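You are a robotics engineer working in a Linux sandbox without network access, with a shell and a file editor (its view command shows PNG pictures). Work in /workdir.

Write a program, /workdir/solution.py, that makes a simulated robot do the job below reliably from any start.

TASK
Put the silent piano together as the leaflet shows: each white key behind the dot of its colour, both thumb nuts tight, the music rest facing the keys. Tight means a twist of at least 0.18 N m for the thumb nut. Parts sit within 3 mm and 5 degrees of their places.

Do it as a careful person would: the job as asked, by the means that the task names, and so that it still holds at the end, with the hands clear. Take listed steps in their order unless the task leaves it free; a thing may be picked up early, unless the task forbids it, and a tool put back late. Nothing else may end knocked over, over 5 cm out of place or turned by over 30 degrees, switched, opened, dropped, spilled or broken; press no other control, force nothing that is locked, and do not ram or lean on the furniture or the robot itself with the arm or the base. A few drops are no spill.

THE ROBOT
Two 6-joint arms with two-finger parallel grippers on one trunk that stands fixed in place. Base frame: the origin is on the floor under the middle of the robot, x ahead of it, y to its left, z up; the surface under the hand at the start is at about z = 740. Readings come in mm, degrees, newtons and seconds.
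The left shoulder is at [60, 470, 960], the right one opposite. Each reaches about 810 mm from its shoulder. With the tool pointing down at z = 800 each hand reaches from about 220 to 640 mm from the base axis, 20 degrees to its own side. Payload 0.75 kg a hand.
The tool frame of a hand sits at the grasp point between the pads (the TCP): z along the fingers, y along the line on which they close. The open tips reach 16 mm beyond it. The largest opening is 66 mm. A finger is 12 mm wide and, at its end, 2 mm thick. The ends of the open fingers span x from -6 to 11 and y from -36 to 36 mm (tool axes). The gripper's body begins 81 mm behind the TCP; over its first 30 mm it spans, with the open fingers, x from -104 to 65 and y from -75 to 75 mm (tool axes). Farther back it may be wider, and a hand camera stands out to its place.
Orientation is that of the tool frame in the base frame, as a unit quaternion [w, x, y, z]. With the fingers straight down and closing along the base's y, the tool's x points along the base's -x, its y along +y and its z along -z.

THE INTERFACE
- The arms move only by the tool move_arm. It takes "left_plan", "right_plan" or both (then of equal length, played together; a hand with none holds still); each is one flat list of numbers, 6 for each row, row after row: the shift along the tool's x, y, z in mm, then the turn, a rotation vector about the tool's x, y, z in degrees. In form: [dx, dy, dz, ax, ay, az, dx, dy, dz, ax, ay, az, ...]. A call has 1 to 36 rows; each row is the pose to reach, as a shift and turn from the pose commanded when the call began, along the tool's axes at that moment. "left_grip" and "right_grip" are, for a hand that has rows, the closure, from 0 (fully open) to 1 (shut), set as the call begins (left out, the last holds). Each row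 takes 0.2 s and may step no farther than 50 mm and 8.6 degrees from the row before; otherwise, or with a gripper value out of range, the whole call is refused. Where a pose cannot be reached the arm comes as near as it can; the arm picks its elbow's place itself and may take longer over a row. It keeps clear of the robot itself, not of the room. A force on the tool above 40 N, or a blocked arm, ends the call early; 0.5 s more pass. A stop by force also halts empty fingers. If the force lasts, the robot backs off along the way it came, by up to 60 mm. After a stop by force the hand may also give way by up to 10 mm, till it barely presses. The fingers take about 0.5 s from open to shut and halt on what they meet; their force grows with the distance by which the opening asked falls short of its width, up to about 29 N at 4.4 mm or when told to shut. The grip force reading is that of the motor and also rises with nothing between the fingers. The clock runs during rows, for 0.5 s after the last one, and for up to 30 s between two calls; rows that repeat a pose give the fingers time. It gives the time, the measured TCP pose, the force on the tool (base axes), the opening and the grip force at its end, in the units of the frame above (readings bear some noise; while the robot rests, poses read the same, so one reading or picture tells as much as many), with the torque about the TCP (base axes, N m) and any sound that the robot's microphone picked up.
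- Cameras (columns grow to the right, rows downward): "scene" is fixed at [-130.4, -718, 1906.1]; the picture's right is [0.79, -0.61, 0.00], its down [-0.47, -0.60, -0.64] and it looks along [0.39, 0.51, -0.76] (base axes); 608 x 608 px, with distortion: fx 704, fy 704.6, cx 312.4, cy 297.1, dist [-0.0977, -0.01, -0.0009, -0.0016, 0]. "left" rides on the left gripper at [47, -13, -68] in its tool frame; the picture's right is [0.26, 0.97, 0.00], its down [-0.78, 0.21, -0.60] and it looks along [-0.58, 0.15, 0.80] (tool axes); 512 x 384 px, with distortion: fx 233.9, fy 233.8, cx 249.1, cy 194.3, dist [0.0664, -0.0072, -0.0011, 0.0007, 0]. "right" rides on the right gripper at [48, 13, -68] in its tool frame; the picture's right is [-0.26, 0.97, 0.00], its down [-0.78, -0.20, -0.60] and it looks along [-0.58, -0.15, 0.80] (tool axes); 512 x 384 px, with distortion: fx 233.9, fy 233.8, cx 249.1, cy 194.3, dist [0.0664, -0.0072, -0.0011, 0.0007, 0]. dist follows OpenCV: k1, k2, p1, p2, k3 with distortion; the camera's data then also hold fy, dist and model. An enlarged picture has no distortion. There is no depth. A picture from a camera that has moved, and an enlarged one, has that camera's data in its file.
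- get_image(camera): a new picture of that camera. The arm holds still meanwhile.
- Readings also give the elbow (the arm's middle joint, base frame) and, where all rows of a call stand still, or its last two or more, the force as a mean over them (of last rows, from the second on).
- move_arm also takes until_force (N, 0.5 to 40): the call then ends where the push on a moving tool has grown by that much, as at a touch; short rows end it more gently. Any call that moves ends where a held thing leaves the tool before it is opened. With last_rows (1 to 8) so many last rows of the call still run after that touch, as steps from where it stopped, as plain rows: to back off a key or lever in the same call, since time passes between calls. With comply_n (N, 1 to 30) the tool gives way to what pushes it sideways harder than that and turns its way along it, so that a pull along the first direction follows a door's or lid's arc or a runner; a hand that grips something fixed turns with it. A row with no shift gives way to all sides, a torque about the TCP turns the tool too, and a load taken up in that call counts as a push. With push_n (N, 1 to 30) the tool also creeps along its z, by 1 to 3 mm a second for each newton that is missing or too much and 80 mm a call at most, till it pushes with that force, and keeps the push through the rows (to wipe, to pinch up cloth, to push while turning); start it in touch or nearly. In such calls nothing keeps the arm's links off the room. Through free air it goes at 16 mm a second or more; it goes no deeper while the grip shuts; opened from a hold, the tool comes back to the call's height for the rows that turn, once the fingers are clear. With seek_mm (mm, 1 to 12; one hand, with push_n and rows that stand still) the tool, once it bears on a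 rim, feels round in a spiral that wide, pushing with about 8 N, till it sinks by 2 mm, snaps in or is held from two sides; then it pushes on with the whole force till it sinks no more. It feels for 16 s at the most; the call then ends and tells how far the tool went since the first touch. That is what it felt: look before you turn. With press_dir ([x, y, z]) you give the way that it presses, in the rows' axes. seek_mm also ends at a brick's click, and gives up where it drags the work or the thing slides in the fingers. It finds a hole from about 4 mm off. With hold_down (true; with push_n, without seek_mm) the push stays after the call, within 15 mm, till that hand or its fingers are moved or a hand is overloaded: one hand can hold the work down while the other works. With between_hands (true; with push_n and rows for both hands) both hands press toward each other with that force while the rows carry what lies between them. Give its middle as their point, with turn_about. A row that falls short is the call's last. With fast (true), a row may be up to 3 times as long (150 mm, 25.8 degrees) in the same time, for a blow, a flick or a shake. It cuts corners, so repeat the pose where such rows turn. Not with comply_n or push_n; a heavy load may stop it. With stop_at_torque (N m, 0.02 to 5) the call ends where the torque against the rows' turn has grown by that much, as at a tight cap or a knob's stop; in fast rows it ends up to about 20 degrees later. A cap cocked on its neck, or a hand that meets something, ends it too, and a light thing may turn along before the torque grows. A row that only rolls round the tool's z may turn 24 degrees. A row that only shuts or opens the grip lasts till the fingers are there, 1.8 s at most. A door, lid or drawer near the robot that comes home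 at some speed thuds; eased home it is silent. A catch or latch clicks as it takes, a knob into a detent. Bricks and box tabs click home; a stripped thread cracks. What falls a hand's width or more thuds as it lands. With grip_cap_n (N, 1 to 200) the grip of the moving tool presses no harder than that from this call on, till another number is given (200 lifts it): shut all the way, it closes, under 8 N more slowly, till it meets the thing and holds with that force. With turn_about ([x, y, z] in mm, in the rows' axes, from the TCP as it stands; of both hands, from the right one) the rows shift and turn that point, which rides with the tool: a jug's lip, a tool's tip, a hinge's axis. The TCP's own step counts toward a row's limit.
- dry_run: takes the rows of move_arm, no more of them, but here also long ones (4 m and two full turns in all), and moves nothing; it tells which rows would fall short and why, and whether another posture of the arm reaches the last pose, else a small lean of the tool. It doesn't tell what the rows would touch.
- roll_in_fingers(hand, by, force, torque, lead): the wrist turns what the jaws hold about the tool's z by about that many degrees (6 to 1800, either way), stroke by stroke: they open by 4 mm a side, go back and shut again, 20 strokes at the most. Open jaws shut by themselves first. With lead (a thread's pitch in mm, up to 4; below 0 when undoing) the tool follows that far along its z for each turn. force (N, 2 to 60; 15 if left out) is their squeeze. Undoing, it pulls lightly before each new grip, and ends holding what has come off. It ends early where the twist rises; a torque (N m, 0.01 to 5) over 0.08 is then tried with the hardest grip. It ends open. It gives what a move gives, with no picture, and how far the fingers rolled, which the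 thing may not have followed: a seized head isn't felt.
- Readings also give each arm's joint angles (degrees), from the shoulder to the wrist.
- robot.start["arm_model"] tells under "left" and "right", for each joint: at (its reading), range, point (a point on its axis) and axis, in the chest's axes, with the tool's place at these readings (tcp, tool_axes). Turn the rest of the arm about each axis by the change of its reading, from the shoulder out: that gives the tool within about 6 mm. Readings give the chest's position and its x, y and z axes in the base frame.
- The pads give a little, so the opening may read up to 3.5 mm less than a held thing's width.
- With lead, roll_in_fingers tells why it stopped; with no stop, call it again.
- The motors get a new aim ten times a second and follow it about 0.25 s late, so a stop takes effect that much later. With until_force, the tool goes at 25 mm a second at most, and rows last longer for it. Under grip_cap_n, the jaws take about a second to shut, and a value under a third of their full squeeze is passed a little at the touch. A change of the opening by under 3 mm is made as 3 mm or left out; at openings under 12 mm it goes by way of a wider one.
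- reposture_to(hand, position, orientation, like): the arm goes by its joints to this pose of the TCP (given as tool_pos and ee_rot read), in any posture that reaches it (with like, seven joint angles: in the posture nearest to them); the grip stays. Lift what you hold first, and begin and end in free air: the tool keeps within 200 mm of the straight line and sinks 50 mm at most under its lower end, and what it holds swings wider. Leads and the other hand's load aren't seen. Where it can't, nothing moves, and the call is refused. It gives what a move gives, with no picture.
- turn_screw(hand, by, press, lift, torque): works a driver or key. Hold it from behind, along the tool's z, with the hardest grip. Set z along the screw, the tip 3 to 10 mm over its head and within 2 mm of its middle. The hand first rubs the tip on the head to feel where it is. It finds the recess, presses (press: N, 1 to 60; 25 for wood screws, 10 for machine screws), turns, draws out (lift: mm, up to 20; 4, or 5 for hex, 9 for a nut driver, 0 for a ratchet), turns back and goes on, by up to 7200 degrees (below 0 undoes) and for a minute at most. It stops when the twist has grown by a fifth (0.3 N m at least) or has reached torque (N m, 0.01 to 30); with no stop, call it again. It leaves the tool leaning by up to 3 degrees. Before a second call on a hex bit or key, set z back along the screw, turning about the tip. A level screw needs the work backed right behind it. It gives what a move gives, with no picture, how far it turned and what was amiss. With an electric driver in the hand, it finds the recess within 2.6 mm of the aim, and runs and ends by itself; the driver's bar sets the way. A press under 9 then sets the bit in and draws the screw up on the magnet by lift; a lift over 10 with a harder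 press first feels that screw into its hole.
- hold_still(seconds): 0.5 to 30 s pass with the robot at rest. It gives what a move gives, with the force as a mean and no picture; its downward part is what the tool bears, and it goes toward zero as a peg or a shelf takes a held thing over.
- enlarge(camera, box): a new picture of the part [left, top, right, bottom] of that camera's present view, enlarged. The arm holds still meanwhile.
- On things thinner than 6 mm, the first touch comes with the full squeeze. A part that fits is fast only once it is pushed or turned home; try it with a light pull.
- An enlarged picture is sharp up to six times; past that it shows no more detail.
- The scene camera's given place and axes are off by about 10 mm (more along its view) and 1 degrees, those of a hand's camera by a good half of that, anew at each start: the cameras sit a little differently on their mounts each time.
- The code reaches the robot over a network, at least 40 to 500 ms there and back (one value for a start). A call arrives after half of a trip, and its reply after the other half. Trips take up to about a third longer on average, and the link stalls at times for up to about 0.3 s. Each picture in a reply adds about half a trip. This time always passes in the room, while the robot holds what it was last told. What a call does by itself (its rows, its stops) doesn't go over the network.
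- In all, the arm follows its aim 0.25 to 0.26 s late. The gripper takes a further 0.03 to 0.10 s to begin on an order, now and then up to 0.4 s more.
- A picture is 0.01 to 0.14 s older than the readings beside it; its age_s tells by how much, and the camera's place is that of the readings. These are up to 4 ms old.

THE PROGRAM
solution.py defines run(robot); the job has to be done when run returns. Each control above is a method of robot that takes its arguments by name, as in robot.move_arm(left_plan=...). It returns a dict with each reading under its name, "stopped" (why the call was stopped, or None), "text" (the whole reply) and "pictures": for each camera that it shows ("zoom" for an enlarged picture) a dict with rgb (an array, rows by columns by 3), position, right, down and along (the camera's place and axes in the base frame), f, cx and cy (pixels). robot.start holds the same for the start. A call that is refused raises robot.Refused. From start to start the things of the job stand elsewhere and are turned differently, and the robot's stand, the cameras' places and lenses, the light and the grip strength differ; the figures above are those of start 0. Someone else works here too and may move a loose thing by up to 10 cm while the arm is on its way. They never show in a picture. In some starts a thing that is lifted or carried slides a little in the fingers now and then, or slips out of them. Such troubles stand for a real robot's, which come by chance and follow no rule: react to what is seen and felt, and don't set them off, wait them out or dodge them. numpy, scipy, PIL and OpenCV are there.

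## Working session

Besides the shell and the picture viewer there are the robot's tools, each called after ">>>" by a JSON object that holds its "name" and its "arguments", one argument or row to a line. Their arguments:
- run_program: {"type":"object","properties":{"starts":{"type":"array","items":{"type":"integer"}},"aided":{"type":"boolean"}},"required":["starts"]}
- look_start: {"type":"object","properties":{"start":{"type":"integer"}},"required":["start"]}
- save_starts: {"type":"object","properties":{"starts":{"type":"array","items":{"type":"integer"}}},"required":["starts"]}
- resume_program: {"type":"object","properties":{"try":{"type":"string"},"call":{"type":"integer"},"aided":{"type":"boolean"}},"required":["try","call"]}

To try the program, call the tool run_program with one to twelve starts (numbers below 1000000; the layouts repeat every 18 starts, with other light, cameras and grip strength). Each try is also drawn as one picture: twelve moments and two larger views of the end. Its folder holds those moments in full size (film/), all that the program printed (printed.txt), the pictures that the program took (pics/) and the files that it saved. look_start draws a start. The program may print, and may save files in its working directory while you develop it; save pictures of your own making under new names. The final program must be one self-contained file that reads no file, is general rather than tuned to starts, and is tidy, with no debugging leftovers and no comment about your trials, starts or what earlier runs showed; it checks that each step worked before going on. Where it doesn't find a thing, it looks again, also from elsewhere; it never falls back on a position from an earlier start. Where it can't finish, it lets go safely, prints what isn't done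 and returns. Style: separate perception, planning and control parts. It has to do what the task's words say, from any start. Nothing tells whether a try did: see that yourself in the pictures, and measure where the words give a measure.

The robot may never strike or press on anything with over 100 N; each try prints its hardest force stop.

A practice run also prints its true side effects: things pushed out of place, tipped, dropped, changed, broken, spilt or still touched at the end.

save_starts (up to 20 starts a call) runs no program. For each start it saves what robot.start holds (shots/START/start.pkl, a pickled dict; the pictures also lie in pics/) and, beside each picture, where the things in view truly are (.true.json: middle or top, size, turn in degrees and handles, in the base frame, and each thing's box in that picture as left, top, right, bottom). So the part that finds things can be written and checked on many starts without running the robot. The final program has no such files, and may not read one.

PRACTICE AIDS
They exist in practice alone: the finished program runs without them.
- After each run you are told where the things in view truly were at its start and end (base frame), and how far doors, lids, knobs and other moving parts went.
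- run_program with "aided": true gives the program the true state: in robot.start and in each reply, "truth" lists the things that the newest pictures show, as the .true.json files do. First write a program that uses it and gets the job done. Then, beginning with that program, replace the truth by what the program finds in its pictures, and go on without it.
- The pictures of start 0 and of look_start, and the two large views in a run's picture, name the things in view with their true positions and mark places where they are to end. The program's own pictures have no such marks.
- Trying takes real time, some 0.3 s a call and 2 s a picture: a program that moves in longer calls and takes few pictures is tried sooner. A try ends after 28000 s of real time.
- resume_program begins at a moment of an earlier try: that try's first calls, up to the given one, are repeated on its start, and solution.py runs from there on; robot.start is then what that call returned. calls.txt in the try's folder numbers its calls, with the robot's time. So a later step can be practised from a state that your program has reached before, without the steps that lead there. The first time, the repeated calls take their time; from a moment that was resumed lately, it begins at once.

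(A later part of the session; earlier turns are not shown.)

```bash
cd /workdir && cat src/c_fit.py
```

```text
# ======================================================================
# Perception: pictures, and finding a shape in one
# ======================================================================

def tone(rgb):
    """Colour as two log ratios and a log brightness, each scaled by how much it tells."""
    logs = np.log(np.maximum(rgb, 0) + np.float32(10))
    r, g, b = logs[..., 0], logs[..., 1], logs[..., 2]
    return np.stack([(r - b) * 0.8, (2 * g - r - b) * 0.7, (r + g + b) * 0.2], axis=-1)


def table_colour(rgb):
    """The colour of the lit table top in a raw picture, or None if little of it shows."""
    pixels = cv2.blur(np.asarray(rgb, np.float32), (5, 5))[::4, ::4].reshape(-1, 3)
    tones = tone(pixels)
    pixels = pixels[(tones[:, 0] < -0.1) & (np.abs(tones[:, 1]) < 0.15) & (tones[:, 2] > 2.5)]
    if len(pixels) < 600:
        return None
    return np.median(pixels[pixels.sum(1) >= np.percentile(pixels.sum(1), 40)], axis=0)


class Picture:
    """An undistorted picture from a hand's camera; `pose` takes camera axes to the base frame."""

    LOOKS = {TABLE: [COLOURS[TABLE] * k for k in (0.55, 0.8, 1.1)],
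             IVORY: [COLOURS[IVORY] * k for k in (0.8, 1.05)],
             WOOD: [COLOURS[WOOD] * k for k in (0.6, 0.8, 1.05)],
             EBONY: [COLOURS[EBONY] * k for k in (0.45, 0.8, 1.3, 2.0)],
             WALNUT: [COLOURS[WALNUT] * k for k in (0.6, 0.85, 1.1)] + [(122, 108, 98)],
             FELT: [COLOURS[FELT] * k for k in (0.75, 1.05)],
             BRASS: [(95, 78, 32), (135, 112, 48), (185, 155, 70), (225, 205, 125), (235, 225, 170)]}

    def __init__(self, data, hand, q, opening, gain):
        self.hand, self.q, self.opening = hand, q, opening
        self.rgb = np.asarray(data["rgb"], np.float32) * np.float32(gain)
        self.smooth = cv2.GaussianBlur(self.rgb, (0, 0), 0.8)
        self.f = float(data["f"])
        self.centre = np.array([data["cx"], data["cy"]], float)
        self.height, self.width = self.rgb.shape[:2]
        self.pose = self.blind = self._odds = None

    def place(self, chain, margin):
        """Take the camera's pose from the arm's kinematics and blank out the fingers."""
        self.pose = chain.camera(self.q)
        mask = np.zeros((self.height, self.width), np.uint8)
        for corners in finger_corners(self.opening) + carriage_corners(self.opening):
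            pixels = self.project(apply(inverse(chain.camera_in_tool()), corners))
            cv2.fillConvexPoly(mask, cv2.convexHull(np.clip(pixels, -9000, 9000).astype(np.int32)), 1)
        self.blind = cv2.dilate(mask, np.ones((2 * margin + 1,) * 2, np.uint8)) > 0
        self._odds = None

    def odds(self):
        """For each material a map of how much a pixel looks like it: +1 to -1, and 0 where hidden."""
        if self._odds is None:
            tones = tone(self.smooth)
            a, b, c = np.moveaxis(tones, 2, 0).copy()
            squares = [np.min([(a - x) ** 2 + (b - y) ** 2 + (c - z) ** 2 for x, y, z in tone(np.float32(looks))], axis=0)
                       for looks in self.LOOKS.values()]
            self._odds = np.clip(1.9 - 10 * np.sqrt(squares), -1, 1) * ~self.blind
            self._odds[:, [0, -1]] = self._odds[:, :, [0, -1]] = 0
        return self._odds

    def project(self, points):
        """Pixels of points given in the camera's axes."""
        return points[..., :2] / np.maximum(points[..., 2:], 1e-3) * self.f + self.centre

    def pixels_of(self, points):
        return self.project(apply(inverse(self.pose), points))

    def rays(self, pixels):
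        """Directions in the base frame, scaled to unit depth."""
        flat = (pixels - self.centre) / self.f
        return np.concatenate([flat, np.ones_like(flat[..., :1])], axis=-1) @ self.pose[:3, :3].T

    def cells(self, pixels):
        """Row and column of the nearest pixel in the picture."""
        return (np.clip(pixels[..., 1] + 0.5, 0, self.height - 1).astype(np.intp),
                np.clip(pixels[..., 0] + 0.5, 0, self.width - 1).astype(np.intp))

    def shows(self, pixels, border=2):
        v, u = self.cells(pixels)
        return (u >= border) & (v >= border) & (u < self.width - border) & (v < self.height - border) & ~self.blind[v, u]

    def sample(self, pixels):
        pixels = pixels.astype(np.float32)
        return cv2.remap(self.smooth, pixels[..., 0], pixels[..., 1], cv2.INTER_LINEAR, borderMode=cv2.BORDER_REPLICATE)


def cast(bodies, origin, directions):
    """First hit of rays on (shape, pose) bodies: depth, material, upward part of the normal, body."""
    count = len(directions)
    depth, material = np.full(count, np.inf), np.full(count, TABLE)
    upward, owner = np.ones(count), np.full(count, -1)
    for index, (shape, T) in enumerate(bodies):
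        o, d = apply(inverse(T), origin), directions @ T[:3, :3]
        near, far = slabs(o - shape.middle, d.T, shape.extent)
        rays = np.nonzero((near.max(0) < far.min(0)) & (far.min(0) > 0) & (near.max(0) < depth))[0]
        d = d[rays].T
        for solid in shape.solids if len(rays) else ():
            so, sd = apply(solid.from_part, o), solid.from_part[:3, :3] @ d
            near, far = slabs(so, sd, solid.half)
            if solid.round:
                a, b = np.maximum((sd[:2] ** 2).sum(0), 1e-18), so[:2] @ sd[:2]
                root = np.sqrt(np.maximum(b * b - a * (so[:2] @ so[:2] - solid.half[0] ** 2), 0))
                near[:2], far[:2] = (-b - root) / a, (-b + root) / a
            enter = near.max(0)
            hit = np.nonzero((enter < far.min(0)) & (enter > 0) & (enter < depth[rays]))[0]
            if len(hit):
                face, which = near[:, hit].argmax(0), rays[hit]
                depth[which], material[which], owner[which] = enter[hit], solid.material, index
                upward[which] = (T[2, :3] @ solid.frame[:3, :3])[face] * -np.sign(sd[face, hit])
    return depth, material, upward, owner


def slabs(origin, directions, half):
    """Where rays enter and leave the three slabs of a box."""
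    inverted = 1 / np.where(np.abs(directions) < 1e-9, 1e-9, directions)
    a, b = (-half - origin)[:, None] * inverted, (half - origin)[:, None] * inverted
    return np.minimum(a, b), np.maximum(a, b)


class Template:
    """Spots on top of a shape and on the table around it, each with the material it should show."""

    COUNT = 240

    def __init__(self, shape):
        step = np.clip(shape.extent[:2].min() / 50, 1.0, 2.5)
        xs, ys = (np.arange(shape.low[i] - 12, shape.high[i] + 12, step) for i in (0, 1))
        plan, sky = grid(xs, ys), 1e4
        depth, material, _, _ = cast([(shape, np.eye(4))], sky * UP, np.c_[plan / sky, -np.ones(len(plan))])
        height = np.where(material == TABLE, 0.6 * min(shape.high[2], 15.0), sky - depth)
        labels, rng = material.reshape(len(xs), len(ys)), np.random.default_rng(0)
        pools = {}
        for kind in range(BRASS + 1):
            inside = cv2.distanceTransform((labels == kind).astype(np.uint8), cv2.DIST_L2, 3).ravel() * step
            pool = np.nonzero((inside > 6) & (inside < 10) if kind == TABLE else inside > 3)[0]
            if len(pool):
                pools[kind] = pool
        self.materials = np.resize(list(pools), self.COUNT).astype(np.int32)
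        wall = (height > 80) & (material == WOOD)
        if wall.any():
            pools[WOOD] = np.r_[pools[WOOD], np.repeat(np.nonzero(wall)[0], 8)]
        chosen = np.array([rng.choice(pools[kind]) for kind in self.materials])
        levels = height[chosen] * np.where(wall[chosen], rng.uniform(0.1, 0.95, self.COUNT), 1.0)
        self.points = np.c_[plan[chosen], levels].astype(np.float32)
        self.around_origin = [kind for kind, pool in pools.items() if np.linalg.norm(plan[pool], axis=1).min() < 22]
        self.step = np.clip(shape.extent[:2].min() / 4, 3.0, 8.0)
        self.yaws = np.arange(0.0, 360.0, 3.0 if shape.extent.max() > 30 else 360.0)

    def score(self, picture, poses, count=COUNT):
        """How well the first `count` spots agree with the picture, for each pose."""
        lens = np.c_[[picture.f, 0, 0], [0, picture.f, 0], np.r_[picture.centre + 0.5, 1]] @ inverse(picture.pose)[:3]
        spots = np.c_[self.points[:count], np.ones(count, np.float32)].T
        u, v, depth = np.tensordot(lens, poses, (1, -2)).astype(np.float32) @ spots
        scale = 1 / np.maximum(depth, 1)
        rows = np.clip(v * scale, 0, picture.height - 1).astype(np.int32) + picture.height * self.materials[:count]
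        return picture.odds().take(rows * picture.width + np.clip(u * scale, 0, picture.width - 1).astype(np.int32)).mean(-1)

    def support(self, picture, T):
        """For each of the shape's own materials, the share of its spots in view and how well they agree."""
        pixels = picture.pixels_of(apply(T, self.points))
        shown, odds = picture.shows(pixels), picture.odds()[(self.materials, *picture.cells(pixels))]
        groups = [self.materials == kind for kind in set(self.materials) - {TABLE}]
        return (np.array([shown[group].mean() for group in groups]),
                min((odds[shown & group].mean() for group in groups if (shown & group).sum() > 9), default=0.0))

    def polish(self, picture, T, spread, rounds=7):
        """Climb to the best pose within `spread` by sampling ever closer around the best samples."""
        rng, mean, scatter = np.random.default_rng(0), np.zeros(6), 1.5 * spread
        stiffness = np.linalg.inv(spread + 1e-6 * np.eye(6))
        for _ in range(rounds):
            moves = rng.multivariate_normal(mean, scatter, 300, check_valid="ignore")
            scores = self.score(picture, T @ from_vector(moves)) - 0.002 * ((moves @ stiffness) * moves).sum(1)
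            best = moves[np.argsort(-scores)[:30]]
            mean, scatter = best.mean(0), np.cov(best.T) + 0.1 * scatter
        return T @ from_vector(mean)

    def candidates(self, picture, level, wanted, limit):
        """The best distinct poses, lying at height `level`, at places for which `wanted` holds."""
        xs, ys = np.arange(170, 860, self.step), np.arange(-760, 760, self.step)
        places = grid(xs, ys, [level])
        odds = picture.odds()[(slice(None), *picture.cells(picture.pixels_of(places + 14 * UP)))]
        likely, near = np.ones(len(places), bool), np.ones((int(40 / self.step) | 1,) * 2, np.uint8)
        for kind in self.around_origin:
            likely &= cv2.dilate((odds[kind] > 0.3).reshape(len(xs), len(ys)).astype(np.uint8), near).ravel() > 0
        places, turns = places[likely][wanted(places[likely])], np.stack([turn("z", yaw) for yaw in self.yaws])
        kept = [np.zeros((0, 4, 4))]
        for start in range(0, len(places), 100):
            poses = (turns + pose(places[start:start + 100])[:, None] - np.eye(4)).reshape(-1, 4, 4)
            kept.append(poses[self.score(picture, poses, 15) > 0.1])
        poses = np.concatenate(kept)
        poses = poses[np.argsort(-self.score(picture, poses, 48))[:1500]]
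        scores, found = self.score(picture, poses), []
        while len(found) < limit and len(poses) and scores.max() > 0.18:
            best = poses[scores.argmax()]
            found.append(best)
            apart = np.linalg.norm(poses[:, :3, 3] - best[:3, 3], axis=1) > 20
            scores[~apart & (poses[:, :3, 0] @ best[:3, 0] > 0)] = -1
        return found


class Edges:
    """The points of one body's edges that a picture should show, with the colours on both sides."""

    def __init__(self, picture, shape, T, others):
        to_camera = inverse(picture.pose) @ T
        points = apply(to_camera, shape.points)
        pixels = picture.project(points)
        along = picture.project(points + 0.05 * shape.tangents @ to_camera[:3, :3].T) - pixels
        normals = unit(along[:, ::-1] * [1, -1])
        scale = picture.f / np.maximum(points[:, 2], 1.0)
        keep = (np.arange(len(points)) % 2 == 0) | (scale > 1.8)
        keep &= (points[:, 2] > 20) & picture.shows(pixels + 3 * normals) & picture.shows(pixels - 3 * normals)
        ids = np.nonzero(keep & (np.linalg.norm(along, axis=1) > 0.02 * scale) & (shape.sizes * scale > 5))[0]
        probes = pixels[ids, None] + np.array([-2.5, -0.4, 0.4, 2.5])[:, None] * normals[ids, None]
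        hits = cast([(shape, T)] + others, picture.pose[:3, 3], picture.rays(probes).reshape(-1, 3))
        depth, material, upward, owner = (values.reshape(-1, 4) for values in hits)
        ahead, slack = points[ids, 2, None] - depth[:, 1:3], 0.5 + 3.0 / scale[ids, None]
        seen = (ahead < slack).all(1) & ((np.abs(ahead) < slack) & (owner[:, 1:3] == 0)).any(1)
        colours = COLOURS[material] * (0.5 + 0.5 * np.clip(upward, 0, 1))[..., None]
        for shiny in (EBONY, BRASS):
            tops = (material == shiny) & (upward > 0.8) & (owner == 0)
            if tops[:, ::3].sum() > 8:
                colours[tops] = np.median(picture.smooth[picture.cells(probes[:, ::3][tops[:, ::3]])], axis=0)
        steps = np.linalg.norm(np.diff(tone(colours), axis=1), axis=2)
        plain = np.maximum(steps[:, 0], steps[:, 2]) < 0.45 * steps[:, 1]
        across = unit(np.cross(shape.tangents[ids], shape.points[ids] - inverse(to_camera)[:3, 3]))
        jut = (shape.outward[ids] * across).sum(1)
        good = seen & plain & (steps[:, 1] > 0.2) & (material != UNKNOWN).all(1) & (material[:, 1:3] != EBONY).any(1)
        good &= ((np.abs(jut) >= 1) & (material[:, 1] != material[:, 2])) | (shape.bevels[ids] < 0.7)
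        inset = across * (np.sign(jut) * np.maximum(np.abs(jut) - 1, 0) * shape.bevels[ids])[:, None]
        self.picture, self.ids = picture, ids[good]
        self.points, self.normals = shape.points[self.ids] - inset[good], normals[self.ids]
        self.colours, self.across = colours[good][:, 1:3], across[good]
        self.found = self.targets = None

    def weights(self):
        """How much each channel of tone counts: hue tells little in the dark, and brightness little in shadows."""
        hue = np.clip((self.colours.mean(2).min(1) - 15) / 50, 0.1, 1.0)
        hue_step = hue * np.linalg.norm(np.diff(tone(self.colours), axis=1)[:, 0, :2], axis=1)
        return np.c_[hue, hue, np.maximum(1 / (1 + (hue_step / 0.4) ** 2), 0.4)]

    def search(self, T, reach):
        """Find each point's edge within `reach` pixels of where the pose puts it."""
        picture, side = self.picture, 4
        pixels = picture.pixels_of(apply(T, self.points))
        steps = np.arange(-round(2 * reach) - side, round(2 * reach) + side + 1) * 0.5
        probes = pixels[:, None] + steps[:, None] * self.normals[:, None]
        profile = picture.sample(probes)
        weights = self.weights()[:, None]
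        tones, wanted = tone(profile) * weights, tone(self.colours) * weights
        before, after, step = tones[:, :-2 * side], tones[:, 2 * side:], wanted[:, 1] - wanted[:, 0]
        amount = ((after - before) * step[:, None]).sum(2) / (step ** 2).sum(1)[:, None]
        likeness = (unit(after - before) * unit(step)[:, None]).sum(2)
        oddness = np.minimum(np.linalg.norm(before - wanted[:, :1], axis=2), 1.0) \
            + np.minimum(np.linalg.norm(after - wanted[:, 1:], axis=2), 1.0)
        slope = ((profile[:, side + 1:-side + 1] - profile[:, side - 1:-side - 1])
                 * unit(profile[:, 2 * side:] - profile[:, :-2 * side])).sum(2)
        peak = np.zeros_like(slope, bool)
        peak[:, 1:-1] = (slope[:, 1:-1] >= slope[:, :-2]) & (slope[:, 1:-1] > slope[:, 2:]) & (slope[:, 1:-1] > 1.5)
        shown = picture.shows(probes, 1)
        usable = peak & (amount > 0.3) & (likeness > 0.6) & shown[:, :-2 * side] & shown[:, 2 * side:]
        score = np.minimum(amount, 1.0) - 0.7 * oddness - 0.4 * np.abs(steps[side:-side]) / reach
        best = np.clip(np.where(usable, score, -9).argmax(1), 1, slope.shape[1] - 2)
        rows = np.arange(len(best))
        a, b, c = slope[rows, best - 1], slope[rows, best], slope[rows, best + 1]
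        offset = steps[best + side] + 0.25 * (a - c) / np.minimum(a - 2 * b + c, -1e-6)
        self.found = usable[rows, best]
        self.targets = (pixels + offset[:, None] * self.normals)[self.found]

    def misses(self, T):
        """How far (pixels) each found edge lies from where the pose puts it, and how that changes with it."""
        to_camera = inverse(self.picture.pose) @ T
        points, normals = self.points[self.found], self.normals[self.found]
        seen = apply(to_camera, points)
        misses = ((self.picture.project(seen) - self.targets) * normals).sum(1)
        slopes = np.c_[normals, -(normals * seen[:, :2]).sum(1) / seen[:, 2]] * self.picture.f / seen[:, 2:]
        slopes = slopes @ to_camera[:3, :3]
        return misses, np.c_[slopes, np.cross(points, slopes) * np.radians(1)]


class Fit:
    """A shape moved from a guess onto its edges in a picture, as far as `spread` lets it."""

    def __init__(self, picture, shape, guess, spread, others, start=None, reaches=(5.0, 3.0, 1.5)):
        self.pose, self.spread = guess if start is None else start, spread
        self.share, self.count, self.pinned = 0.0, 0, False
        stiffness = np.linalg.inv(spread)
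        for reach in reaches:
            self.edges = Edges(picture, shape, self.pose, others)
            if len(self.edges.ids) < 10:
                return
            self.edges.search(self.pose, reach * max(1.0, picture.f / 400))
            for width in np.geomspace(reach / 2, max(reach / 5, 0.5), 5) * max(1.0, picture.f / 400):
                misses, slopes = self.edges.misses(self.pose)
                weights = 0.5 / (1 + (misses / width) ** 2) ** 1.5
                self.information, self.gradient = slopes.T @ (slopes * weights[:, None]), slopes.T @ (weights * misses)
                self.spread = np.linalg.inv(self.information + stiffness)
                step = -self.spread @ (self.gradient + stiffness @ to_vector(inverse(guess) @ self.pose))
                self.pose = self.pose @ from_vector(step)
                self.gradient = self.gradient + self.information @ step
        on_edge = np.zeros(len(self.edges.ids), bool)
        on_edge[self.edges.found] = np.abs(misses) < max(1.0, picture.f / 400)
        groups = [on_edge[np.abs(self.edges.across[:, axis]) > 0.5] for axis in (0, 1)]
        self.count, self.pinned = int(on_edge.sum()), min(group.sum() for group in groups) >= 5
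        self.share = min([on_edge.mean()] + [group.mean() + 0.15 for group in groups if len(group) >= 8])

    def doubt(self):
        """The standard deviation (mm) of the place, sideways."""
        return np.sqrt(np.linalg.eigvalsh(self.spread[:2, :2])[-1])


def dot_colour(picture, T):
    """Which dot a white key at about this pose carries; None if its head doesn't show."""
    pixels = picture.pixels_of(apply(T, grid(np.arange(-10.0, 11), DOT_Y + np.arange(-8.0, 9), [KEY_HEIGHT])))
    if not picture.shows(pixels).all():
        return None
    tones = tone(picture.smooth[picture.cells(pixels)])
    hues = tones[:, :2] - np.median(tones[tones[:, 2] >= np.percentile(tones[:, 2], 85), :2], axis=0)
    hues = hues[(np.linalg.norm(hues, axis=1) > 0.09) & (np.linalg.norm(tones - tone(COLOURS[TABLE]), axis=1) > 0.1)]
    if len(hues) < 60:
        return None
    votes = np.bincount((unit(hues) @ unit(tone(COLOURS[DOT:])[:, :2]).T).argmax(1), minlength=8)
    return int(votes.argmax()) if votes.max() > 0.5 * len(hues) else None
```

```bash
cd /workdir && cat src/d_scene.py
```

```text
# ======================================================================
# Perception: calibrating the arms, and keeping track of the parts
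# ======================================================================

class Calibration:
    """Finds the arms' errors from repeated sightings of parts that lie still on the table."""

    PRIOR = np.array([0.5, 0.5, 0.5, 1.4, 1.6, 2.0, 4.0, 5.0, 4.0, 0.4, 0.4, 0.4, 2.0, 2.0, 2.5, 0.3, 0.5, 0.1])
    MODEL_ERROR = spread_of(0.3, 0.3, 0.5, 0.2, 0.2, 0.1)
    PLANAR = [0, 1, 5]

    def __init__(self, chains):
        self.chains, self.landmarks, self.sightings = chains, [], []
        self.covariance = np.diag(np.tile(self.PRIOR, 2) ** 2)

    def new_landmark(self, T):
        self.landmarks.append(level(T))
        self.covariance = np.pad(self.covariance, (0, 3))
        self.covariance[-3:, -3:] = spread_of(30, 30, 10)
        return len(self.landmarks) - 1

    def add(self, picture, landmark, fit):
        values, axes = np.linalg.eigh(fit.information)
        values = np.maximum(values, 1e-6)
        noise = axes @ np.diag(1 / values) @ axes.T + self.MODEL_ERROR
        seen = inverse(picture.pose) @ fit.pose
        offset = axes @ (axes.T @ fit.gradient / values)
        self.sightings.append((picture, landmark, seen, np.linalg.inv(np.linalg.cholesky(noise)), offset))

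    def slopes(self, hand, q, T, landmark=None):
        """How a thing at T seems to move, in its own axes, with each unknown."""
        chain, first = self.chains[hand], 18 * HANDS.index(hand)
        slopes = np.zeros((6, len(self.covariance)))
        slopes[:, first:first + 18] = -adjoint(inverse(T) @ chain.camera(q)) @ chain.sensitivity(q)
        if landmark is not None:
            slopes[self.PLANAR, 36 + 3 * landmark + np.arange(3)] = 1
        return slopes

    def spread(self, hand, q, T, landmark=None):
        slopes = self.slopes(hand, q, T, landmark)
        return slopes @ self.covariance @ slopes.T

    def doubt(self, hand):
        """The standard deviation (mm) of a camera's place on its hand, the worst way."""
        first = 18 * HANDS.index(hand) + 6
        return np.sqrt(np.linalg.eigvalsh(self.covariance[first:first + 3, first:first + 3])[-1])

    def solve(self):
        stiffness = np.r_[np.tile(self.PRIOR, 2), np.full(3 * len(self.landmarks), 50.0)] ** -2
        for round_ in range(4):
            errors = np.concatenate([self.chains[hand].errors for hand in HANDS])
            normal, pull = np.diag(stiffness), stiffness * np.pad(errors, (0, len(stiffness) - 36))
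            for picture, landmark, seen, root, offset in self.sightings:
                T = self.landmarks[landmark]
                miss = root @ (to_vector(inverse(self.chains[picture.hand].camera(picture.q) @ seen) @ T) + offset)
                slopes = root @ self.slopes(picture.hand, picture.q, T, landmark)
                weight = 1 / (1 + miss @ miss / 12) if round_ else 1.0
                normal += weight * slopes.T @ slopes
                pull += weight * slopes.T @ miss
            self.covariance = np.linalg.inv(normal)
            step = -self.covariance @ pull
            for hand, change in zip(HANDS, step[:36].reshape(2, 18)):
                self.chains[hand].errors += change
            for index, (x, y, yaw) in enumerate(step[36:].reshape(-1, 3)):
                self.landmarks[index] = self.landmarks[index] @ shift(x, y) @ turn("z", yaw)


class Part:
    """A thing of the kit. `pose` is None while it is not known where it is."""

    def __init__(self, name, kind, shape, grasps=(), note=None):
        self.name, self.kind, self.note, self.shape, self.template = name, kind, note, shape, Template(shape)
        self.grasps = [grasp for grasp in grasps if not shape.contains(apply(grasp.hold, hand_points(grasp.opening)[1]), 4).any()]
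        self.failures, self.relays = Counter(), 0
        self.pose = self.last_pose = self.landmark = None
        self.holder = self.grasp = self.in_hand = self.seat = None

    def loose(self):
        return self.pose is not None and self.holder is None and self.seat is None

    def lose(self):
        self.last_pose = self.last_pose if self.pose is None else self.pose
        self.pose = self.holder = None

    def covers(self, points, margin=0.0):
        """Which points lie over the part, seen from above."""
        local = apply(inverse(self.pose), points) - self.shape.middle
        return (np.abs(local[..., :2]) < self.shape.extent[:2] + margin).all(-1)


class TableMap:
    """Where the table top is, and what stands tall behind the bed (the leaflet)."""

    CELL = 5.0
    XS, YS = np.arange(100.0, 1000.0, CELL), np.arange(-850.0, 850.0, CELL)
    CELLS = grid(XS, YS, [TABLE_Z])

    def __init__(self, pictures, scene):
        bare = np.zeros(len(self.CELLS), bool)
        for picture in pictures:
            picture.pose = scene.chains[picture.hand].camera(picture.q)
            bare |= (picture.odds()[TABLE][picture.cells(picture.pixels_of(self.CELLS))] > 0.5) \
                & (np.linalg.norm(self.CELLS - picture.pose[:3, 3], axis=1) < 750)
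        bare = cv2.morphologyEx(self.image(bare), cv2.MORPH_OPEN, np.ones((3, 3), np.uint8))
        parts = self.image(np.any([part.covers(self.CELLS, 18) for part in scene.parts if part.pose is not None], axis=0))
        _, labels = cv2.connectedComponents(bare | parts)
        patch = np.isin(labels, labels[parts > 0])
        top = np.zeros_like(bare)
        cv2.fillConvexPoly(top, cv2.convexHull(cv2.findNonZero(bare * patch)), 1)
        self.inland = self.CELL * (cv2.distanceTransform(top, cv2.DIST_L2, 3) - cv2.distanceTransform(1 - top, cv2.DIST_L2, 3))
        behind = self.CELLS - scene.bed.pose[:3, 3]
        unexplained = self.image((behind[:, 0] > 130) & (np.abs(behind[:, 1]) < 380)) & (1 - (bare | parts))
        tall = cv2.morphologyEx(unexplained, cv2.MORPH_OPEN, np.ones((9, 9), np.uint8))
        self.heights = np.minimum(5 * self.CELL * cv2.distanceTransform(tall, cv2.DIST_L2, 3), 450)

    def image(self, cells):
        return cells.reshape(len(self.XS), len(self.YS)).astype(np.uint8)

    def from_edge(self, points):
        """How far inside the table's edge points lie."""
        i = np.clip((points[..., 0] - self.XS[0]) / self.CELL + 0.5, 0, len(self.XS) - 1).astype(int)
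        j = np.clip((points[..., 1] - self.YS[0]) / self.CELL + 0.5, 0, len(self.YS) - 1).astype(int)
        return self.inland[i, j]


class Scene:
    """What is known of the table and the parts on it."""

    AT_REST = spread_of(2.0, 2.0, 0.7, 0.25, 0.25, 1.0)
    NUDGED = spread_of(7.0, 7.0, 0.7, 0.25, 0.25, 4.0)
    ROUGH = spread_of(3.0, 4.0, 0.1, 0.1, 0.1, 2.0)
    IN_FINGERS = spread_of(3.0, 0.5, 2.5, 0.5, 4.0, 0.5)
    SLIPS = (turn("y", 6), turn("y", -6), shift(x=5), shift(x=-5), shift(z=4))
    ON_PINS = spread_of(0.3, 0.3, 3.0, 1.5, 0.5, 0.15)

    def __init__(self, chains):
        self.chains, self.calibration, self.table = chains, Calibration(chains), None
        self.bed = Part("key bed", "bed", bed_shape())
        self.parts = [self.bed]
        self.parts += [Part(f"{name} key", "white", white_key_shape(note), white_key_grasps(note), note)
                       for note, name in enumerate(DOT_NAMES)]
        self.parts += [Part("black key", "black", black_key_shape(), black_key_grasps()) for _ in BLACK_PINS]
        self.parts += [Part("key rail", "rail", rail_shape(), rail_grasps())]
        self.parts += [Part("thumb nut", "nut", nut_shape(), nut_grasps()) for _ in range(2)]
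        self.parts += [Part("music rest", "rest", rest_shape(), rest_grasps())]
        self.seats, self.hints = seats_on_bed(), []

    def missing(self):
        return [part for part in self.parts if part.pose is None]

    def held(self):
        return next((part for part in self.parts if part.holder), None)

    def open_seats(self, part):
        taken = [other.seat for other in self.parts]
        return [seat for seat in self.seats if (seat.kind, seat.note) == (part.kind, part.note) and seat not in taken]

    def bodies(self, without=None):
        return [(part.shape, part.pose) for part in self.parts
                if part is not without and part.pose is not None and part.seat is None]

    def join(self, part, seat):
        """Count a part as seated: from now on it is a piece of the bed's shape."""
        part.seat = seat
        self.bed.shape = Shape(bed_shape().solids + [solid.moved(other.seat.pose) for other in self.parts
                                                     if other.seat for solid in other.shape.solids])
        self.bed.template = Template(self.bed.shape)

    # ----- from afar -----

    def track(self, picture, part, spread):
        """Fit a part near where it is thought to be. Returns the fit if it is good, and
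        whether the picture shows that the part is gone."""
        if part.template.support(picture, part.pose)[0].max() < 0.3:
            return None, False
        blur = np.sqrt(spread[0, 0] + spread[1, 1] + 4 * spread[5, 5])
        start = part.template.polish(picture, part.pose, spread) if blur > 4 else None
        fit = Fit(picture, part.shape, part.pose, spread, self.bodies(part), start)
        shown, agreement = part.template.support(picture, fit.pose)
        if fit.share > 0.55 and agreement > 0.2:
            return fit, False
        return None, shown.mean() > 0.5 and len(fit.edges.ids) > 25 and fit.share < 0.35 and agreement < 0

    def explained(self, model, T):
        """Whether a part at T would lie largely where known parts are."""
        spots = apply(T, model.template.points[model.template.materials != TABLE])
        return sum(part.covers(spots, 3).mean() for part in self.parts if part.loose()) > 0.35

    def next_hint(self):
        """The corners of the likeliest thing that was glimpsed and is still unexplained."""
        kinds = [part.kind for part in self.missing()]
        self.hints = [(count, model, T) for count, model, T in self.hints if model.kind in kinds and not self.explained(model, T)]
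        if not self.hints:
            return None
        _, model, T = max(self.hints, key=lambda hint: hint[0])
        self.hints = [hint for hint in self.hints if gap(hint[2], T)[0] > 25]
        return apply(T, model.shape.middle + model.shape.extent * grid((-1, 0, 1), (-1, 0, 1), (-1, 1)))

    def likelihood(self, points):
        """How likely a missing part is to lie at each point: near where it was, else around the bed."""
        centre = (self.bed.last_pose if self.bed.pose is None else self.bed.pose)[:3, 3]
        odds = np.exp(-(((points - centre) / (330, 650, np.inf)) ** 2).sum(1))
        for part in self.missing():
            if part.last_pose is not None:
                odds += 30 * np.exp(-(((points - apply(part.last_pose, part.shape.middle)) / (120, 120, np.inf)) ** 2).sum(1))
        return odds

    def still_open(self, picture, points):
        """How much doubt a picture leaves about what lies at each point."""
        pixels = picture.pixels_of(points)
        shown = picture.shows(pixels, 12) & (np.linalg.norm(points - picture.pose[:3, 3], axis=1) < 500)
        busy = cv2.blur(np.float32(picture.odds()[IVORY:].max(0) > 0.3), (17, 17))[picture.cells(pixels)] > 0.15
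        known = np.any([part.covers(points, 15) for part in self.parts if part.loose()] or [shown & False], axis=0)
        return np.where(shown, np.where(busy & ~known, 0.65, 0.2), 1.0)

    def discover(self, picture, kind):
        """Look all over a picture for the missing parts of a kind; yields each with its fit.

        What looks right but isn't shown well enough is noted as a hint for the next view.
        """
        missing = [part for part in self.missing() if part.kind == kind]
        known = [part for part in self.parts if part.loose()]

        def free(places):
            near = np.linalg.norm(places - picture.pose[:3, 3], axis=1) < 620
            return near & ~np.any([part.covers(places) for part in known] or [~near], axis=0)

        model = self.parts[2] if kind == "white" else missing[0]
        for guess in model.template.candidates(picture, TABLE_Z, free, len(missing) + 2):
            waiting = [part for part in missing if part.pose is None]
            if not waiting or self.explained(model, guess):
                continue
            spread = self.ROUGH + self.calibration.spread(picture.hand, picture.q, guess)
            start = model.template.polish(picture, guess, spread)
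            note = dot_colour(picture, start) if kind == "white" else None
            part = next((part for part in waiting if part.note == note), None)
            fit = Fit(picture, (part or model).shape, guess, 4 * spread, self.bodies(part), start)
            shown, agreement = (part or model).template.support(picture, fit.pose)
            if part and fit.pinned and fit.share > 0.58 and agreement > 0.3 and shown.min() > 0.3 and shown.mean() > 0.45:
                part.pose = fit.pose
                yield part, fit
            elif fit.count > 30 and fit.share > 0.4 and agreement > 0.5:
                self.hints.append((fit.count, model, fit.pose))

    def study(self, picture):
        """Use a picture of the untouched table to calibrate the arms and to find the parts."""
        calibration = self.calibration
        for kinds in (("bed",), STEPS):
            self.place(picture)
            for part in [part for part in self.parts if part.kind in kinds and part.pose is not None]:
                spread = calibration.spread(picture.hand, picture.q, part.pose, part.landmark)
                fit, gone = self.track(picture, part, 2 * spread + self.AT_REST / 4)
                if fit:
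                    calibration.add(picture, part.landmark, fit)
                elif gone:
                    part.lose()
            for kind in kinds:
                if any(part.kind == kind for part in self.missing()) and (kind == "bed" or self.bed.pose is not None):
                    for part, fit in self.discover(picture, kind):
                        part.landmark = calibration.new_landmark(fit.pose)
                        calibration.add(picture, part.landmark, fit)
            calibration.solve()
        self.place(picture)

    def place(self, picture):
        """Bring the parts and a picture's camera up to date with the calibration."""
        for part in self.parts:
            if part.pose is not None:
                part.pose = self.calibration.landmarks[part.landmark]
        picture.place(self.chains[picture.hand], int(4 + 3 * self.calibration.doubt(picture.hand)))

    def review(self, picture):
        """Use a picture, once the arms are calibrated, to see what has moved and what was missing."""
        for part in [part for part in self.parts if part.loose()]:
            fit, gone = self.track(picture, part, self.AT_REST)
            if gone:
                part.lose()
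            elif fit and fit.pinned:
                part.pose = level(fit.pose)
        for kind in ("bed",) + STEPS:
            if any(part.kind == kind for part in self.missing()):
                list(self.discover(picture, kind))

    # ----- from close by -----

    def refit(self, picture, part, guess, spread, start=None):
        fit = Fit(picture, part.shape, guess, spread, self.bodies(part), start, (8.0, 4.0, 2.0, 1.5))
        return fit if fit.count >= 25 and fit.share > 0.5 else None

    def confirm(self, picture, part):
        """Sharpen the pose of a part that stands on the table; it is lost if it isn't there."""
        guess = level(part.pose)
        fit = self.refit(picture, part, guess, self.AT_REST) \
            or self.refit(picture, part, guess, self.NUDGED, part.template.polish(picture, guess, self.NUDGED))
        if fit is None:
            part.lose()
            raise Trouble(f"the {part.name} isn't where it was")
        part.pose = fit.pose

    def measure_hold(self, picture, part):
        """See how a part lies in the fingers."""
        tool = self.chains[part.holder].tool(picture.q)
        guess, to_part = tool @ part.in_hand, adjoint(inverse(part.in_hand) @ PAD)
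        spread = to_part @ self.IN_FINGERS @ to_part.T
        fit = self.refit(picture, part, guess, spread)
        for slip in self.SLIPS if fit is None or fit.share < 0.8 else ():
            other = self.refit(picture, part, guess, spread, tool @ PAD @ slip @ inverse(PAD) @ part.in_hand)
            if other and (fit is None or other.count > 1.25 * fit.count):
                fit = other
        if fit is None:
            raise Trouble(f"the {part.name} doesn't show in the fingers")
        part.pose, part.in_hand = fit.pose, inverse(tool) @ fit.pose

    def above_seat(self, picture, part, seat):
        """How far a part that was let go stands above its seat at its highest hole; None if it isn't on its pins."""
        guess = seat.nearest(self.bed.pose, part.pose)
        fits = [self.refit(picture, part, guess, self.ON_PINS, raised(guess, height)) for height in (0, 0.45 * seat.depth)]
        if not any(fits):
            return None
        part.pose = max(filter(None, fits), key=lambda fit: fit.count).pose
        return np.abs(seat.offsets(self.bed.pose, part.pose)[:, 2]).max()
```

```bash
cd /workdir && cat src/e_plan.py src/f_moves.py
```

```text
# ======================================================================
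# Planning: clearances, routes and views
# ======================================================================

def underside(shape):
    """Points all over a shape's bounding box, leaving out its inside."""
    axes = [np.linspace(low, high, int((high - low) / 12) + 2) for low, high in zip(shape.low, shape.high)]
    points = grid(*axes)
    return points[np.isclose(np.abs(points - shape.middle), shape.extent).sum(1) >= 2]


class Relief:
    """The heights of everything on the table, to check clearances against."""

    ORIGIN, SIZE = np.array([100.0, -850.0]), (900, 1700)
    ARM_FOOT = ((125, 25.0), (80, 250.0))
    TRUNK_FRONT, TRUNK_HEIGHT = 178, 92.0

    def __init__(self, scene, without=(), reserved=()):
        self.table = scene.table
        heights = np.zeros(self.SIZE, np.float32)
        bodies = [(part.shape, part.pose) for part in scene.parts if part.loose() and part not in without]
        tops = [apply(T, solid.corners()) for shape, T in [*bodies, *reserved] for solid in shape.solids]
        for corners in sorted(tops, key=lambda corners: corners[:, 2].max()):
            outline = cv2.convexHull(np.round(8 * (corners[:, 1::-1] - self.ORIGIN[::-1])).astype(np.int32))
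            cv2.fillConvexPoly(heights, outline, float(corners[:, 2].max() - TABLE_Z), shift=3)
        for chain in scene.chains.values():
            for radius, height in self.ARM_FOOT:
                cv2.circle(heights, np.round(chain.shoulder[1::-1] - self.ORIGIN[::-1]).astype(int).tolist(), radius, height, -1)
        trunk = heights[:self.TRUNK_FRONT - int(self.ORIGIN[0])]
        trunk[:] = np.maximum(trunk, self.TRUNK_HEIGHT)
        if self.table is not None:
            heights = np.maximum(heights, cv2.resize(self.table.heights, self.SIZE[::-1]))
        self.near = cv2.dilate(heights, np.ones((5, 5), np.uint8))
        self.wide = cv2.dilate(heights, np.ones((15, 15), np.uint8))

    def room(self, poses, points, wide=True):
        """For each pose, how far the lowest of the points stays above what is under it."""
        world = points @ np.swapaxes(poses[..., :3, :3], -1, -2) + poses[..., None, :3, 3]
        cells = np.clip(world[..., :2] - self.ORIGIN + 0.5, 0, np.array(self.SIZE) - 1).astype(int)
        return (world[..., 2] - TABLE_Z - (self.wide if wide else self.near)[cells[..., 0], cells[..., 1]]).min(-1)

    def hand_room(self, tools, opening):
        """Height to spare under a hand that works close to things."""
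        ends, others = hand_points(round(opening))
        return np.minimum(self.room(tools, ends, wide=False), self.room(tools, others) - 5)


def straight(chain, start, goal, step=8.0):
    """Joint angles along the straight way between two tool poses."""
    distance, angle = gap(start, goal)
    count = int(max(distance / step, angle / 3)) + 1
    return chain.joints(np.stack([between(start, goal, k / count) for k in range(1, count + 1)]))


def swings(chain, start, goal):
    """Ways between two postures: first one that turns about the vertical, then the joints' own."""
    count = int(np.abs((goal - start) * (2, 2, 2, 1, 1, 1)).max() / 4) + 2
    fractions = np.linspace(0, 1, count + 1)[1:]
    A, B = chain.tool(start), chain.tool(goal)
    by_joints = goal[0] - start[0] - goal[5] + start[5]
    heading = by_joints + wrap(yaw_of(B @ turn("z", 90)) - yaw_of(A @ turn("z", 90)) - by_joints)
    wrists = [(T @ shift(z=-chain.HAND))[:3, 3] for T in (A, B)]
    ends = [pose(rotation=T[:3, :3]) for T in (A, turn("z", -heading) @ B)]
    yield chain.joints(np.stack([pose(wrists[0] + f * (wrists[1] - wrists[0])) @ turn("z", f * heading)
                                 @ between(*ends, f) @ shift(z=chain.HAND) for f in fractions]))
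    yield start + fractions[:, None] * (goal - start)


def route(chain, relief, start, goal, opening, load=None):
    """A free way from one posture to another: up, across as low as will do, and down.

    `load` is the held part, which has to stay over the table. Returns the joint angles, or None.
    """
    points = np.concatenate(hand_points(round(opening)))
    if load is not None:
        points = np.concatenate([points, apply(load.in_hand, underside(load.shape))])
    ends = [chain.tool(start), chain.tool(goal)]

    def across(a, b):
        for way in swings(chain, a, b):
            if chain.slack(way).min() > -2 and np.abs(np.diff(way, axis=0)).max() < 30:
                tools = np.stack([chain.tool(q) for q in way])
                if relief.room(tools, points).min() > 12 and (load is None or over_table(tools)):
                    return way

    def over_table(tools):
        inland = relief.table.from_edge((tools @ load.in_hand @ np.r_[load.shape.middle, 1])[:, :3])
        return inland.min() >= min(inland[0], inland[-1], 50) - 8

    lifts = [max(0.0, 18 - relief.room(T, points)) for T in ends]
    levels = [T[2, 3] + min(lift, 90.0) for T, lift in zip(ends, lifts)]
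    for extra in (0, 15, 35, 60, 90, 130):
        tops = [raised(T, max(level, min(levels) + extra) - T[2, 3]) for T, level in zip(ends, levels)]
        up, down = straight(chain, ends[0], tops[0]), straight(chain, tops[1], ends[1])
        a, b = up[-1], chain.joints(tops[1])
        if min(chain.slack(np.vstack([up, down, b]))) < -2:
            break
        stops = [[]] if extra < 60 else [[]] + [[q] for q in detours(chain, a, b)]
        for stop in stops:
            legs = [across(*leg) for leg in zip([a] + stop, stop + [b])]
            if all(leg is not None for leg in legs):
                return np.vstack([up, *legs, down])
    return None


def detours(chain, start, goal):
    """Postures beside the way between two others."""
    middles = (chain.tool(q) for q in ((start + goal) / 2, 0.8 * start + 0.2 * goal, 0.2 * start + 0.8 * goal))
    postures = [chain.joints(shift(x, 0, z) @ middle) for middle in middles
                for x, z in ((-60, 0), (60, 0), (-130, 20), (0, 80), (-100, 100))]
    return [q for q in postures if chain.slack(q) > 0]


class Views:
    """A stock of postures, high over the near half of the table, from which a hand can look."""

    def __init__(self, chain, side):
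        rng = np.random.default_rng(0)
        draws = rng.uniform((220, -60, 890, -180, -10, -25), (440, 640, 1080, 180, 50, 25), (4000, 6))
        tools = np.stack([pointing((x, side * y, z), *angles) for x, y, z, *angles in draws])
        postures = chain.joints(tools)
        usable = (chain.slack(postures) > 6) & (postures[:, 2] > 28) & (np.abs(postures[:, 3]) < 70)
        self.chain, self.postures, self.tools = chain, postures[usable], tools[usable]

    def sight(self, lens, points, farthest):
        """Which points each posture would show, through the lens of an earlier picture."""
        cameras = self.tools @ self.chain.camera_in_tool()
        offsets = points - cameras[:, None, :3, 3]
        distances = np.linalg.norm(offsets, axis=2)
        return lens.shows(lens.project(offsets @ cameras[:, :3, :3]), 12) \
            & (distances < farthest) & (-offsets[..., 2] > 0.66 * distances)

    def travel(self, q):
        return np.abs((self.postures - q) * (2, 2, 2, 1, 1, 1)).max(1)

    def worth(self, lens, points, interest, q):
        """How much of interest each posture would show, for the way there from `q`."""
        return (self.sight(lens, points, 480) + 0.4 * self.sight(lens, points, 340)) @ interest / (1 + self.travel(q) / 1500)


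# ======================================================================
# Planning: which hand takes which part how, and where it puts it
# ======================================================================

Hold = namedtuple("Hold", "hand grasp hold cost")
Pick = namedtuple("Pick", "part hand grasp cost spot")
Delivery = namedtuple("Delivery", "pose seat lift")
HOVER = 36.0
LEAST_STROKE = 60
RELAY_COST = 1.5


def strain(chain, tools, margin=3.0):
    """How hard tool poses, and those just above them, are to reach: 0 at ease, infinite out of reach."""
    q = chain.joints(np.stack([tools, raised(tools, HOVER)]))
    stretch = np.maximum(52 - q[..., 2], 0) / 20
    cramp = np.maximum(14 - np.minimum(q - chain.LOW, chain.HIGH - q)[..., [0, 1, 3, 4, 5]], 0) / 12
    cost = stretch ** 2 + (cramp ** 2).sum(-1)
    return np.where((chain.slack(q) > margin) & (q[..., 2] > 19 + 2 * margin), cost, np.inf).max(0)


def stroke_range(chain, axis, hold):
    """How far (degrees) a hand that holds a nut can swing about its upright `axis`, clockwise and back."""
    limits = []
    for sign in (-1, 1):
        angles = sign * np.arange(0.0, 330.0, 5.0)
        q = chain.joints(np.stack([axis @ turn("z", angle) @ hold for angle in angles]))
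        good = (chain.slack(q) > 1) & (q[:, 2] > 20) & np.r_[True, np.abs(np.diff(q, axis=0)).max(1) < 30]
        limits.append(angles[max(np.argmin(np.r_[good, False]) - 1, 0)])
    return limits


class Planner:
    """Chooses grasps and places for the scene as it stands."""

    SPOTS = np.stack([shift(x, y, TABLE_Z) @ turn("z", yaw) for x, y, yaw
                      in grid(np.arange(225.0, 620, 26), np.arange(-420.0, 421, 28), np.arange(0.0, 360, 30))])

    def __init__(self, scene):
        self.scene, self.chains, self.relief = scene, scene.chains, Relief(scene)
        self.known_takers = {}

    def seating(self, part, hand, grasp, hold, margin=3.0):
        """The best way to seat a part that is held so, and its cost."""
        options = [(np.inf, None)]
        for seat in self.scene.open_seats(part) if grasp.exact else ():
            goals = seat.poses(self.scene.bed.pose)
            tools = raised(goals, min(seat.depth, 12)) @ hold
            costs = strain(self.chains[hand], tools, margin) + grasp.cost
            lifts = np.maximum(2.0 - self.relief.hand_room(goals @ hold, grasp.release), 0.0)
            costs[lifts > max(seat.depth - 5 - margin, 4 - margin)] = np.inf
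            if part.kind == "nut":
                steps = LEAST_STROKE // 15
                costs = np.max([np.roll(costs, step) for step in range(steps + 1)], axis=0)
                roll = self.chains[hand].joints(tools)[:, 5]
                costs = costs + np.nan_to_num(roll + 170) / 600
                costs[~(np.roll(roll, steps) > roll)] = np.inf
            best = costs.argmin()
            options.append((costs[best], Delivery(goals[best], seat, lifts[best])))
        return min(options, key=lambda option: option[0])

    def takers(self, part):
        """The hands and grasps that can seat a part, with their costs."""
        if (part.kind, part.note) not in self.known_takers:
            costs, takers = {}, []
            for hand, grasp in product(HANDS, part.grasps):
                key = (hand, grasp.tilt if part.kind == "nut" else grasp)
                if key not in costs:
                    costs[key] = self.seating(part, hand, grasp, grasp.hold)[0]
                takers.append(Hold(hand, grasp, grasp.hold, costs[key]))
            self.known_takers[part.kind, part.note] = [taker for taker in takers if taker.cost < np.inf]
        return self.known_takers[part.kind, part.note]

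    def givers(self, part):
        """The hands and grasps that can lift a part from where it lies, with their costs."""
        relief = Relief(self.scene, without=[part])
        grasps = [grasp for grasp in part.grasps if relief.hand_room(part.pose @ grasp.hold, grasp.opening) > 1]
        givers = (Hold(hand, grasp, grasp.hold, strain(self.chains[hand], part.pose @ grasp.hold) + 0.3 * grasp.cost
                       + part.failures[hand, grasp]) for hand, grasp in product(HANDS, grasps))
        return [giver for giver in givers if giver.cost < np.inf]

    def direct(self, part):
        """The best way to take a part straight to its seat."""
        seating = {(taker.hand, taker.grasp): taker.cost for taker in self.takers(part)}
        picks = [Pick(part, hand, grasp, cost + seating.get((hand, grasp), np.inf), None)
                 for hand, grasp, _, cost in self.givers(part)]
        return min(picks, key=lambda pick: pick.cost, default=Pick(part, None, None, np.inf, None))

    def free_spots(self, part, relief):
        """Where on the table a part could lie, and what each place costs."""
        base = underside(part.shape)
        base = np.c_[base, np.ones(len(base))][base[:, 2] < 1]
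        spots = self.SPOTS[::12] if part.kind == "nut" else self.SPOTS
        spots = spots[self.scene.table.from_edge(spots @ np.r_[part.shape.middle, 1]) > 30]
        spots = spots[self.scene.table.from_edge(base @ np.swapaxes(spots, 1, 2)).min(1) > 14]
        spots = spots[relief.room(spots, base[:, :3]) > -1]
        middles = (spots @ np.r_[part.shape.middle, 1])[:, :3]
        tight = relief.room(spots, base[:, :3] + 8 * np.sign(base[:, :3] - part.shape.middle) * (1, 1, 0)) < -1
        return spots, np.linalg.norm(middles - part.pose[:3, 3], axis=1) / 600 + 15 / self.scene.table.from_edge(middles) + 0.5 * tight

    def relay(self, part, givers, without=(), reserved=()):
        """The best spot on the table for one of the `givers` to leave a part for a hand that can seat it."""
        relief, takers = Relief(self.scene, [part, *without], reserved), self.takers(part)
        spots, costs = self.free_spots(part, relief)
        best = Pick(part, None, None, np.inf, None)
        if not (givers and takers and len(spots)):
            return best
        give, take = (np.array([strain(self.chains[way.hand], spots @ way.hold) + way.cost for way in ways])
                      for ways in (givers, takers))

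        def cheapest(ways, prices, spot, margin):
            free = (k for k in np.argsort(prices)[:np.isfinite(prices).sum()]
                    if relief.hand_room(spot @ ways[k].hold, ways[k].grasp.opening + margin) > 1)
            return next(((ways[k], prices[k]) for k in free), (None, np.inf))

        bounds = costs + give.min(0) + take.min(0)
        for index in np.argsort(bounds):
            if bounds[index] >= best.cost - 0.1:
                break
            giver, price = cheapest(givers, give[:, index], spots[index], 0)
            cost = costs[index] + price + cheapest(takers, take[:, index], spots[index], 6)[1]
            if cost < best.cost:
                best = Pick(part, giver.hand, giver.grasp, cost, spots[index])
        return best

    def make_room(self, part):
        """The move that clears away what keeps a part from being passed on."""
        for kinds in (("nut",), ("nut", "rail"), STEPS):
            movable = [other for other in self.scene.parts if other.kind in kinds and other.loose() and other is not part]
            wish = self.relay(part, self.givers(part), movable)
            if wish.spot is not None:
                room = Shape([box(*np.c_[part.shape.low - (22, 10, 0), part.shape.high + (22, 10, 0)], UNKNOWN, False)])
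                outline = apply(wish.spot, underside(room))
                for other in sorted(movable, key=lambda other: -other.covers(outline, 10).sum())[:2]:
                    pick = self.relay(other, self.givers(other), reserved=[(room, wish.spot)])
                    if pick.spot is not None and other.covers(outline, 10).any():
                        return pick
        raise Trouble(f"no hand can get the {part.name} to its place")

    def next_pick(self, parts):
        """The part to fetch next, if need be only to pass it on by way of the table."""
        parts = sorted(parts, key=lambda part: abs(part.pose[1, 3]))
        best = min(map(self.direct, parts), key=lambda pick: pick.cost)
        for part in parts:
            toll = RELAY_COST * (1 + part.relays)
            if best.cost > min((taker.cost for taker in self.takers(part)), default=np.inf) + toll:
                pick = self.relay(part, self.givers(part))
                if pick.cost + toll < best.cost:
                    return pick
        return best if best.cost < np.inf else self.make_room(parts[0])

    def delivery(self, part):
        """Where the held part goes: to its seat if the hand can get it there, else to the table."""
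        hold = inverse(part.in_hand)
        cost, delivery = self.seating(part, part.holder, part.grasp, hold, margin=0.0)
        if cost < np.inf:
            return delivery
        spot = self.relay(part, [Hold(part.holder, part.grasp, hold, 0.0)]).spot
        return Delivery(part.last_pose if spot is None else spot, None, 0.0)
```

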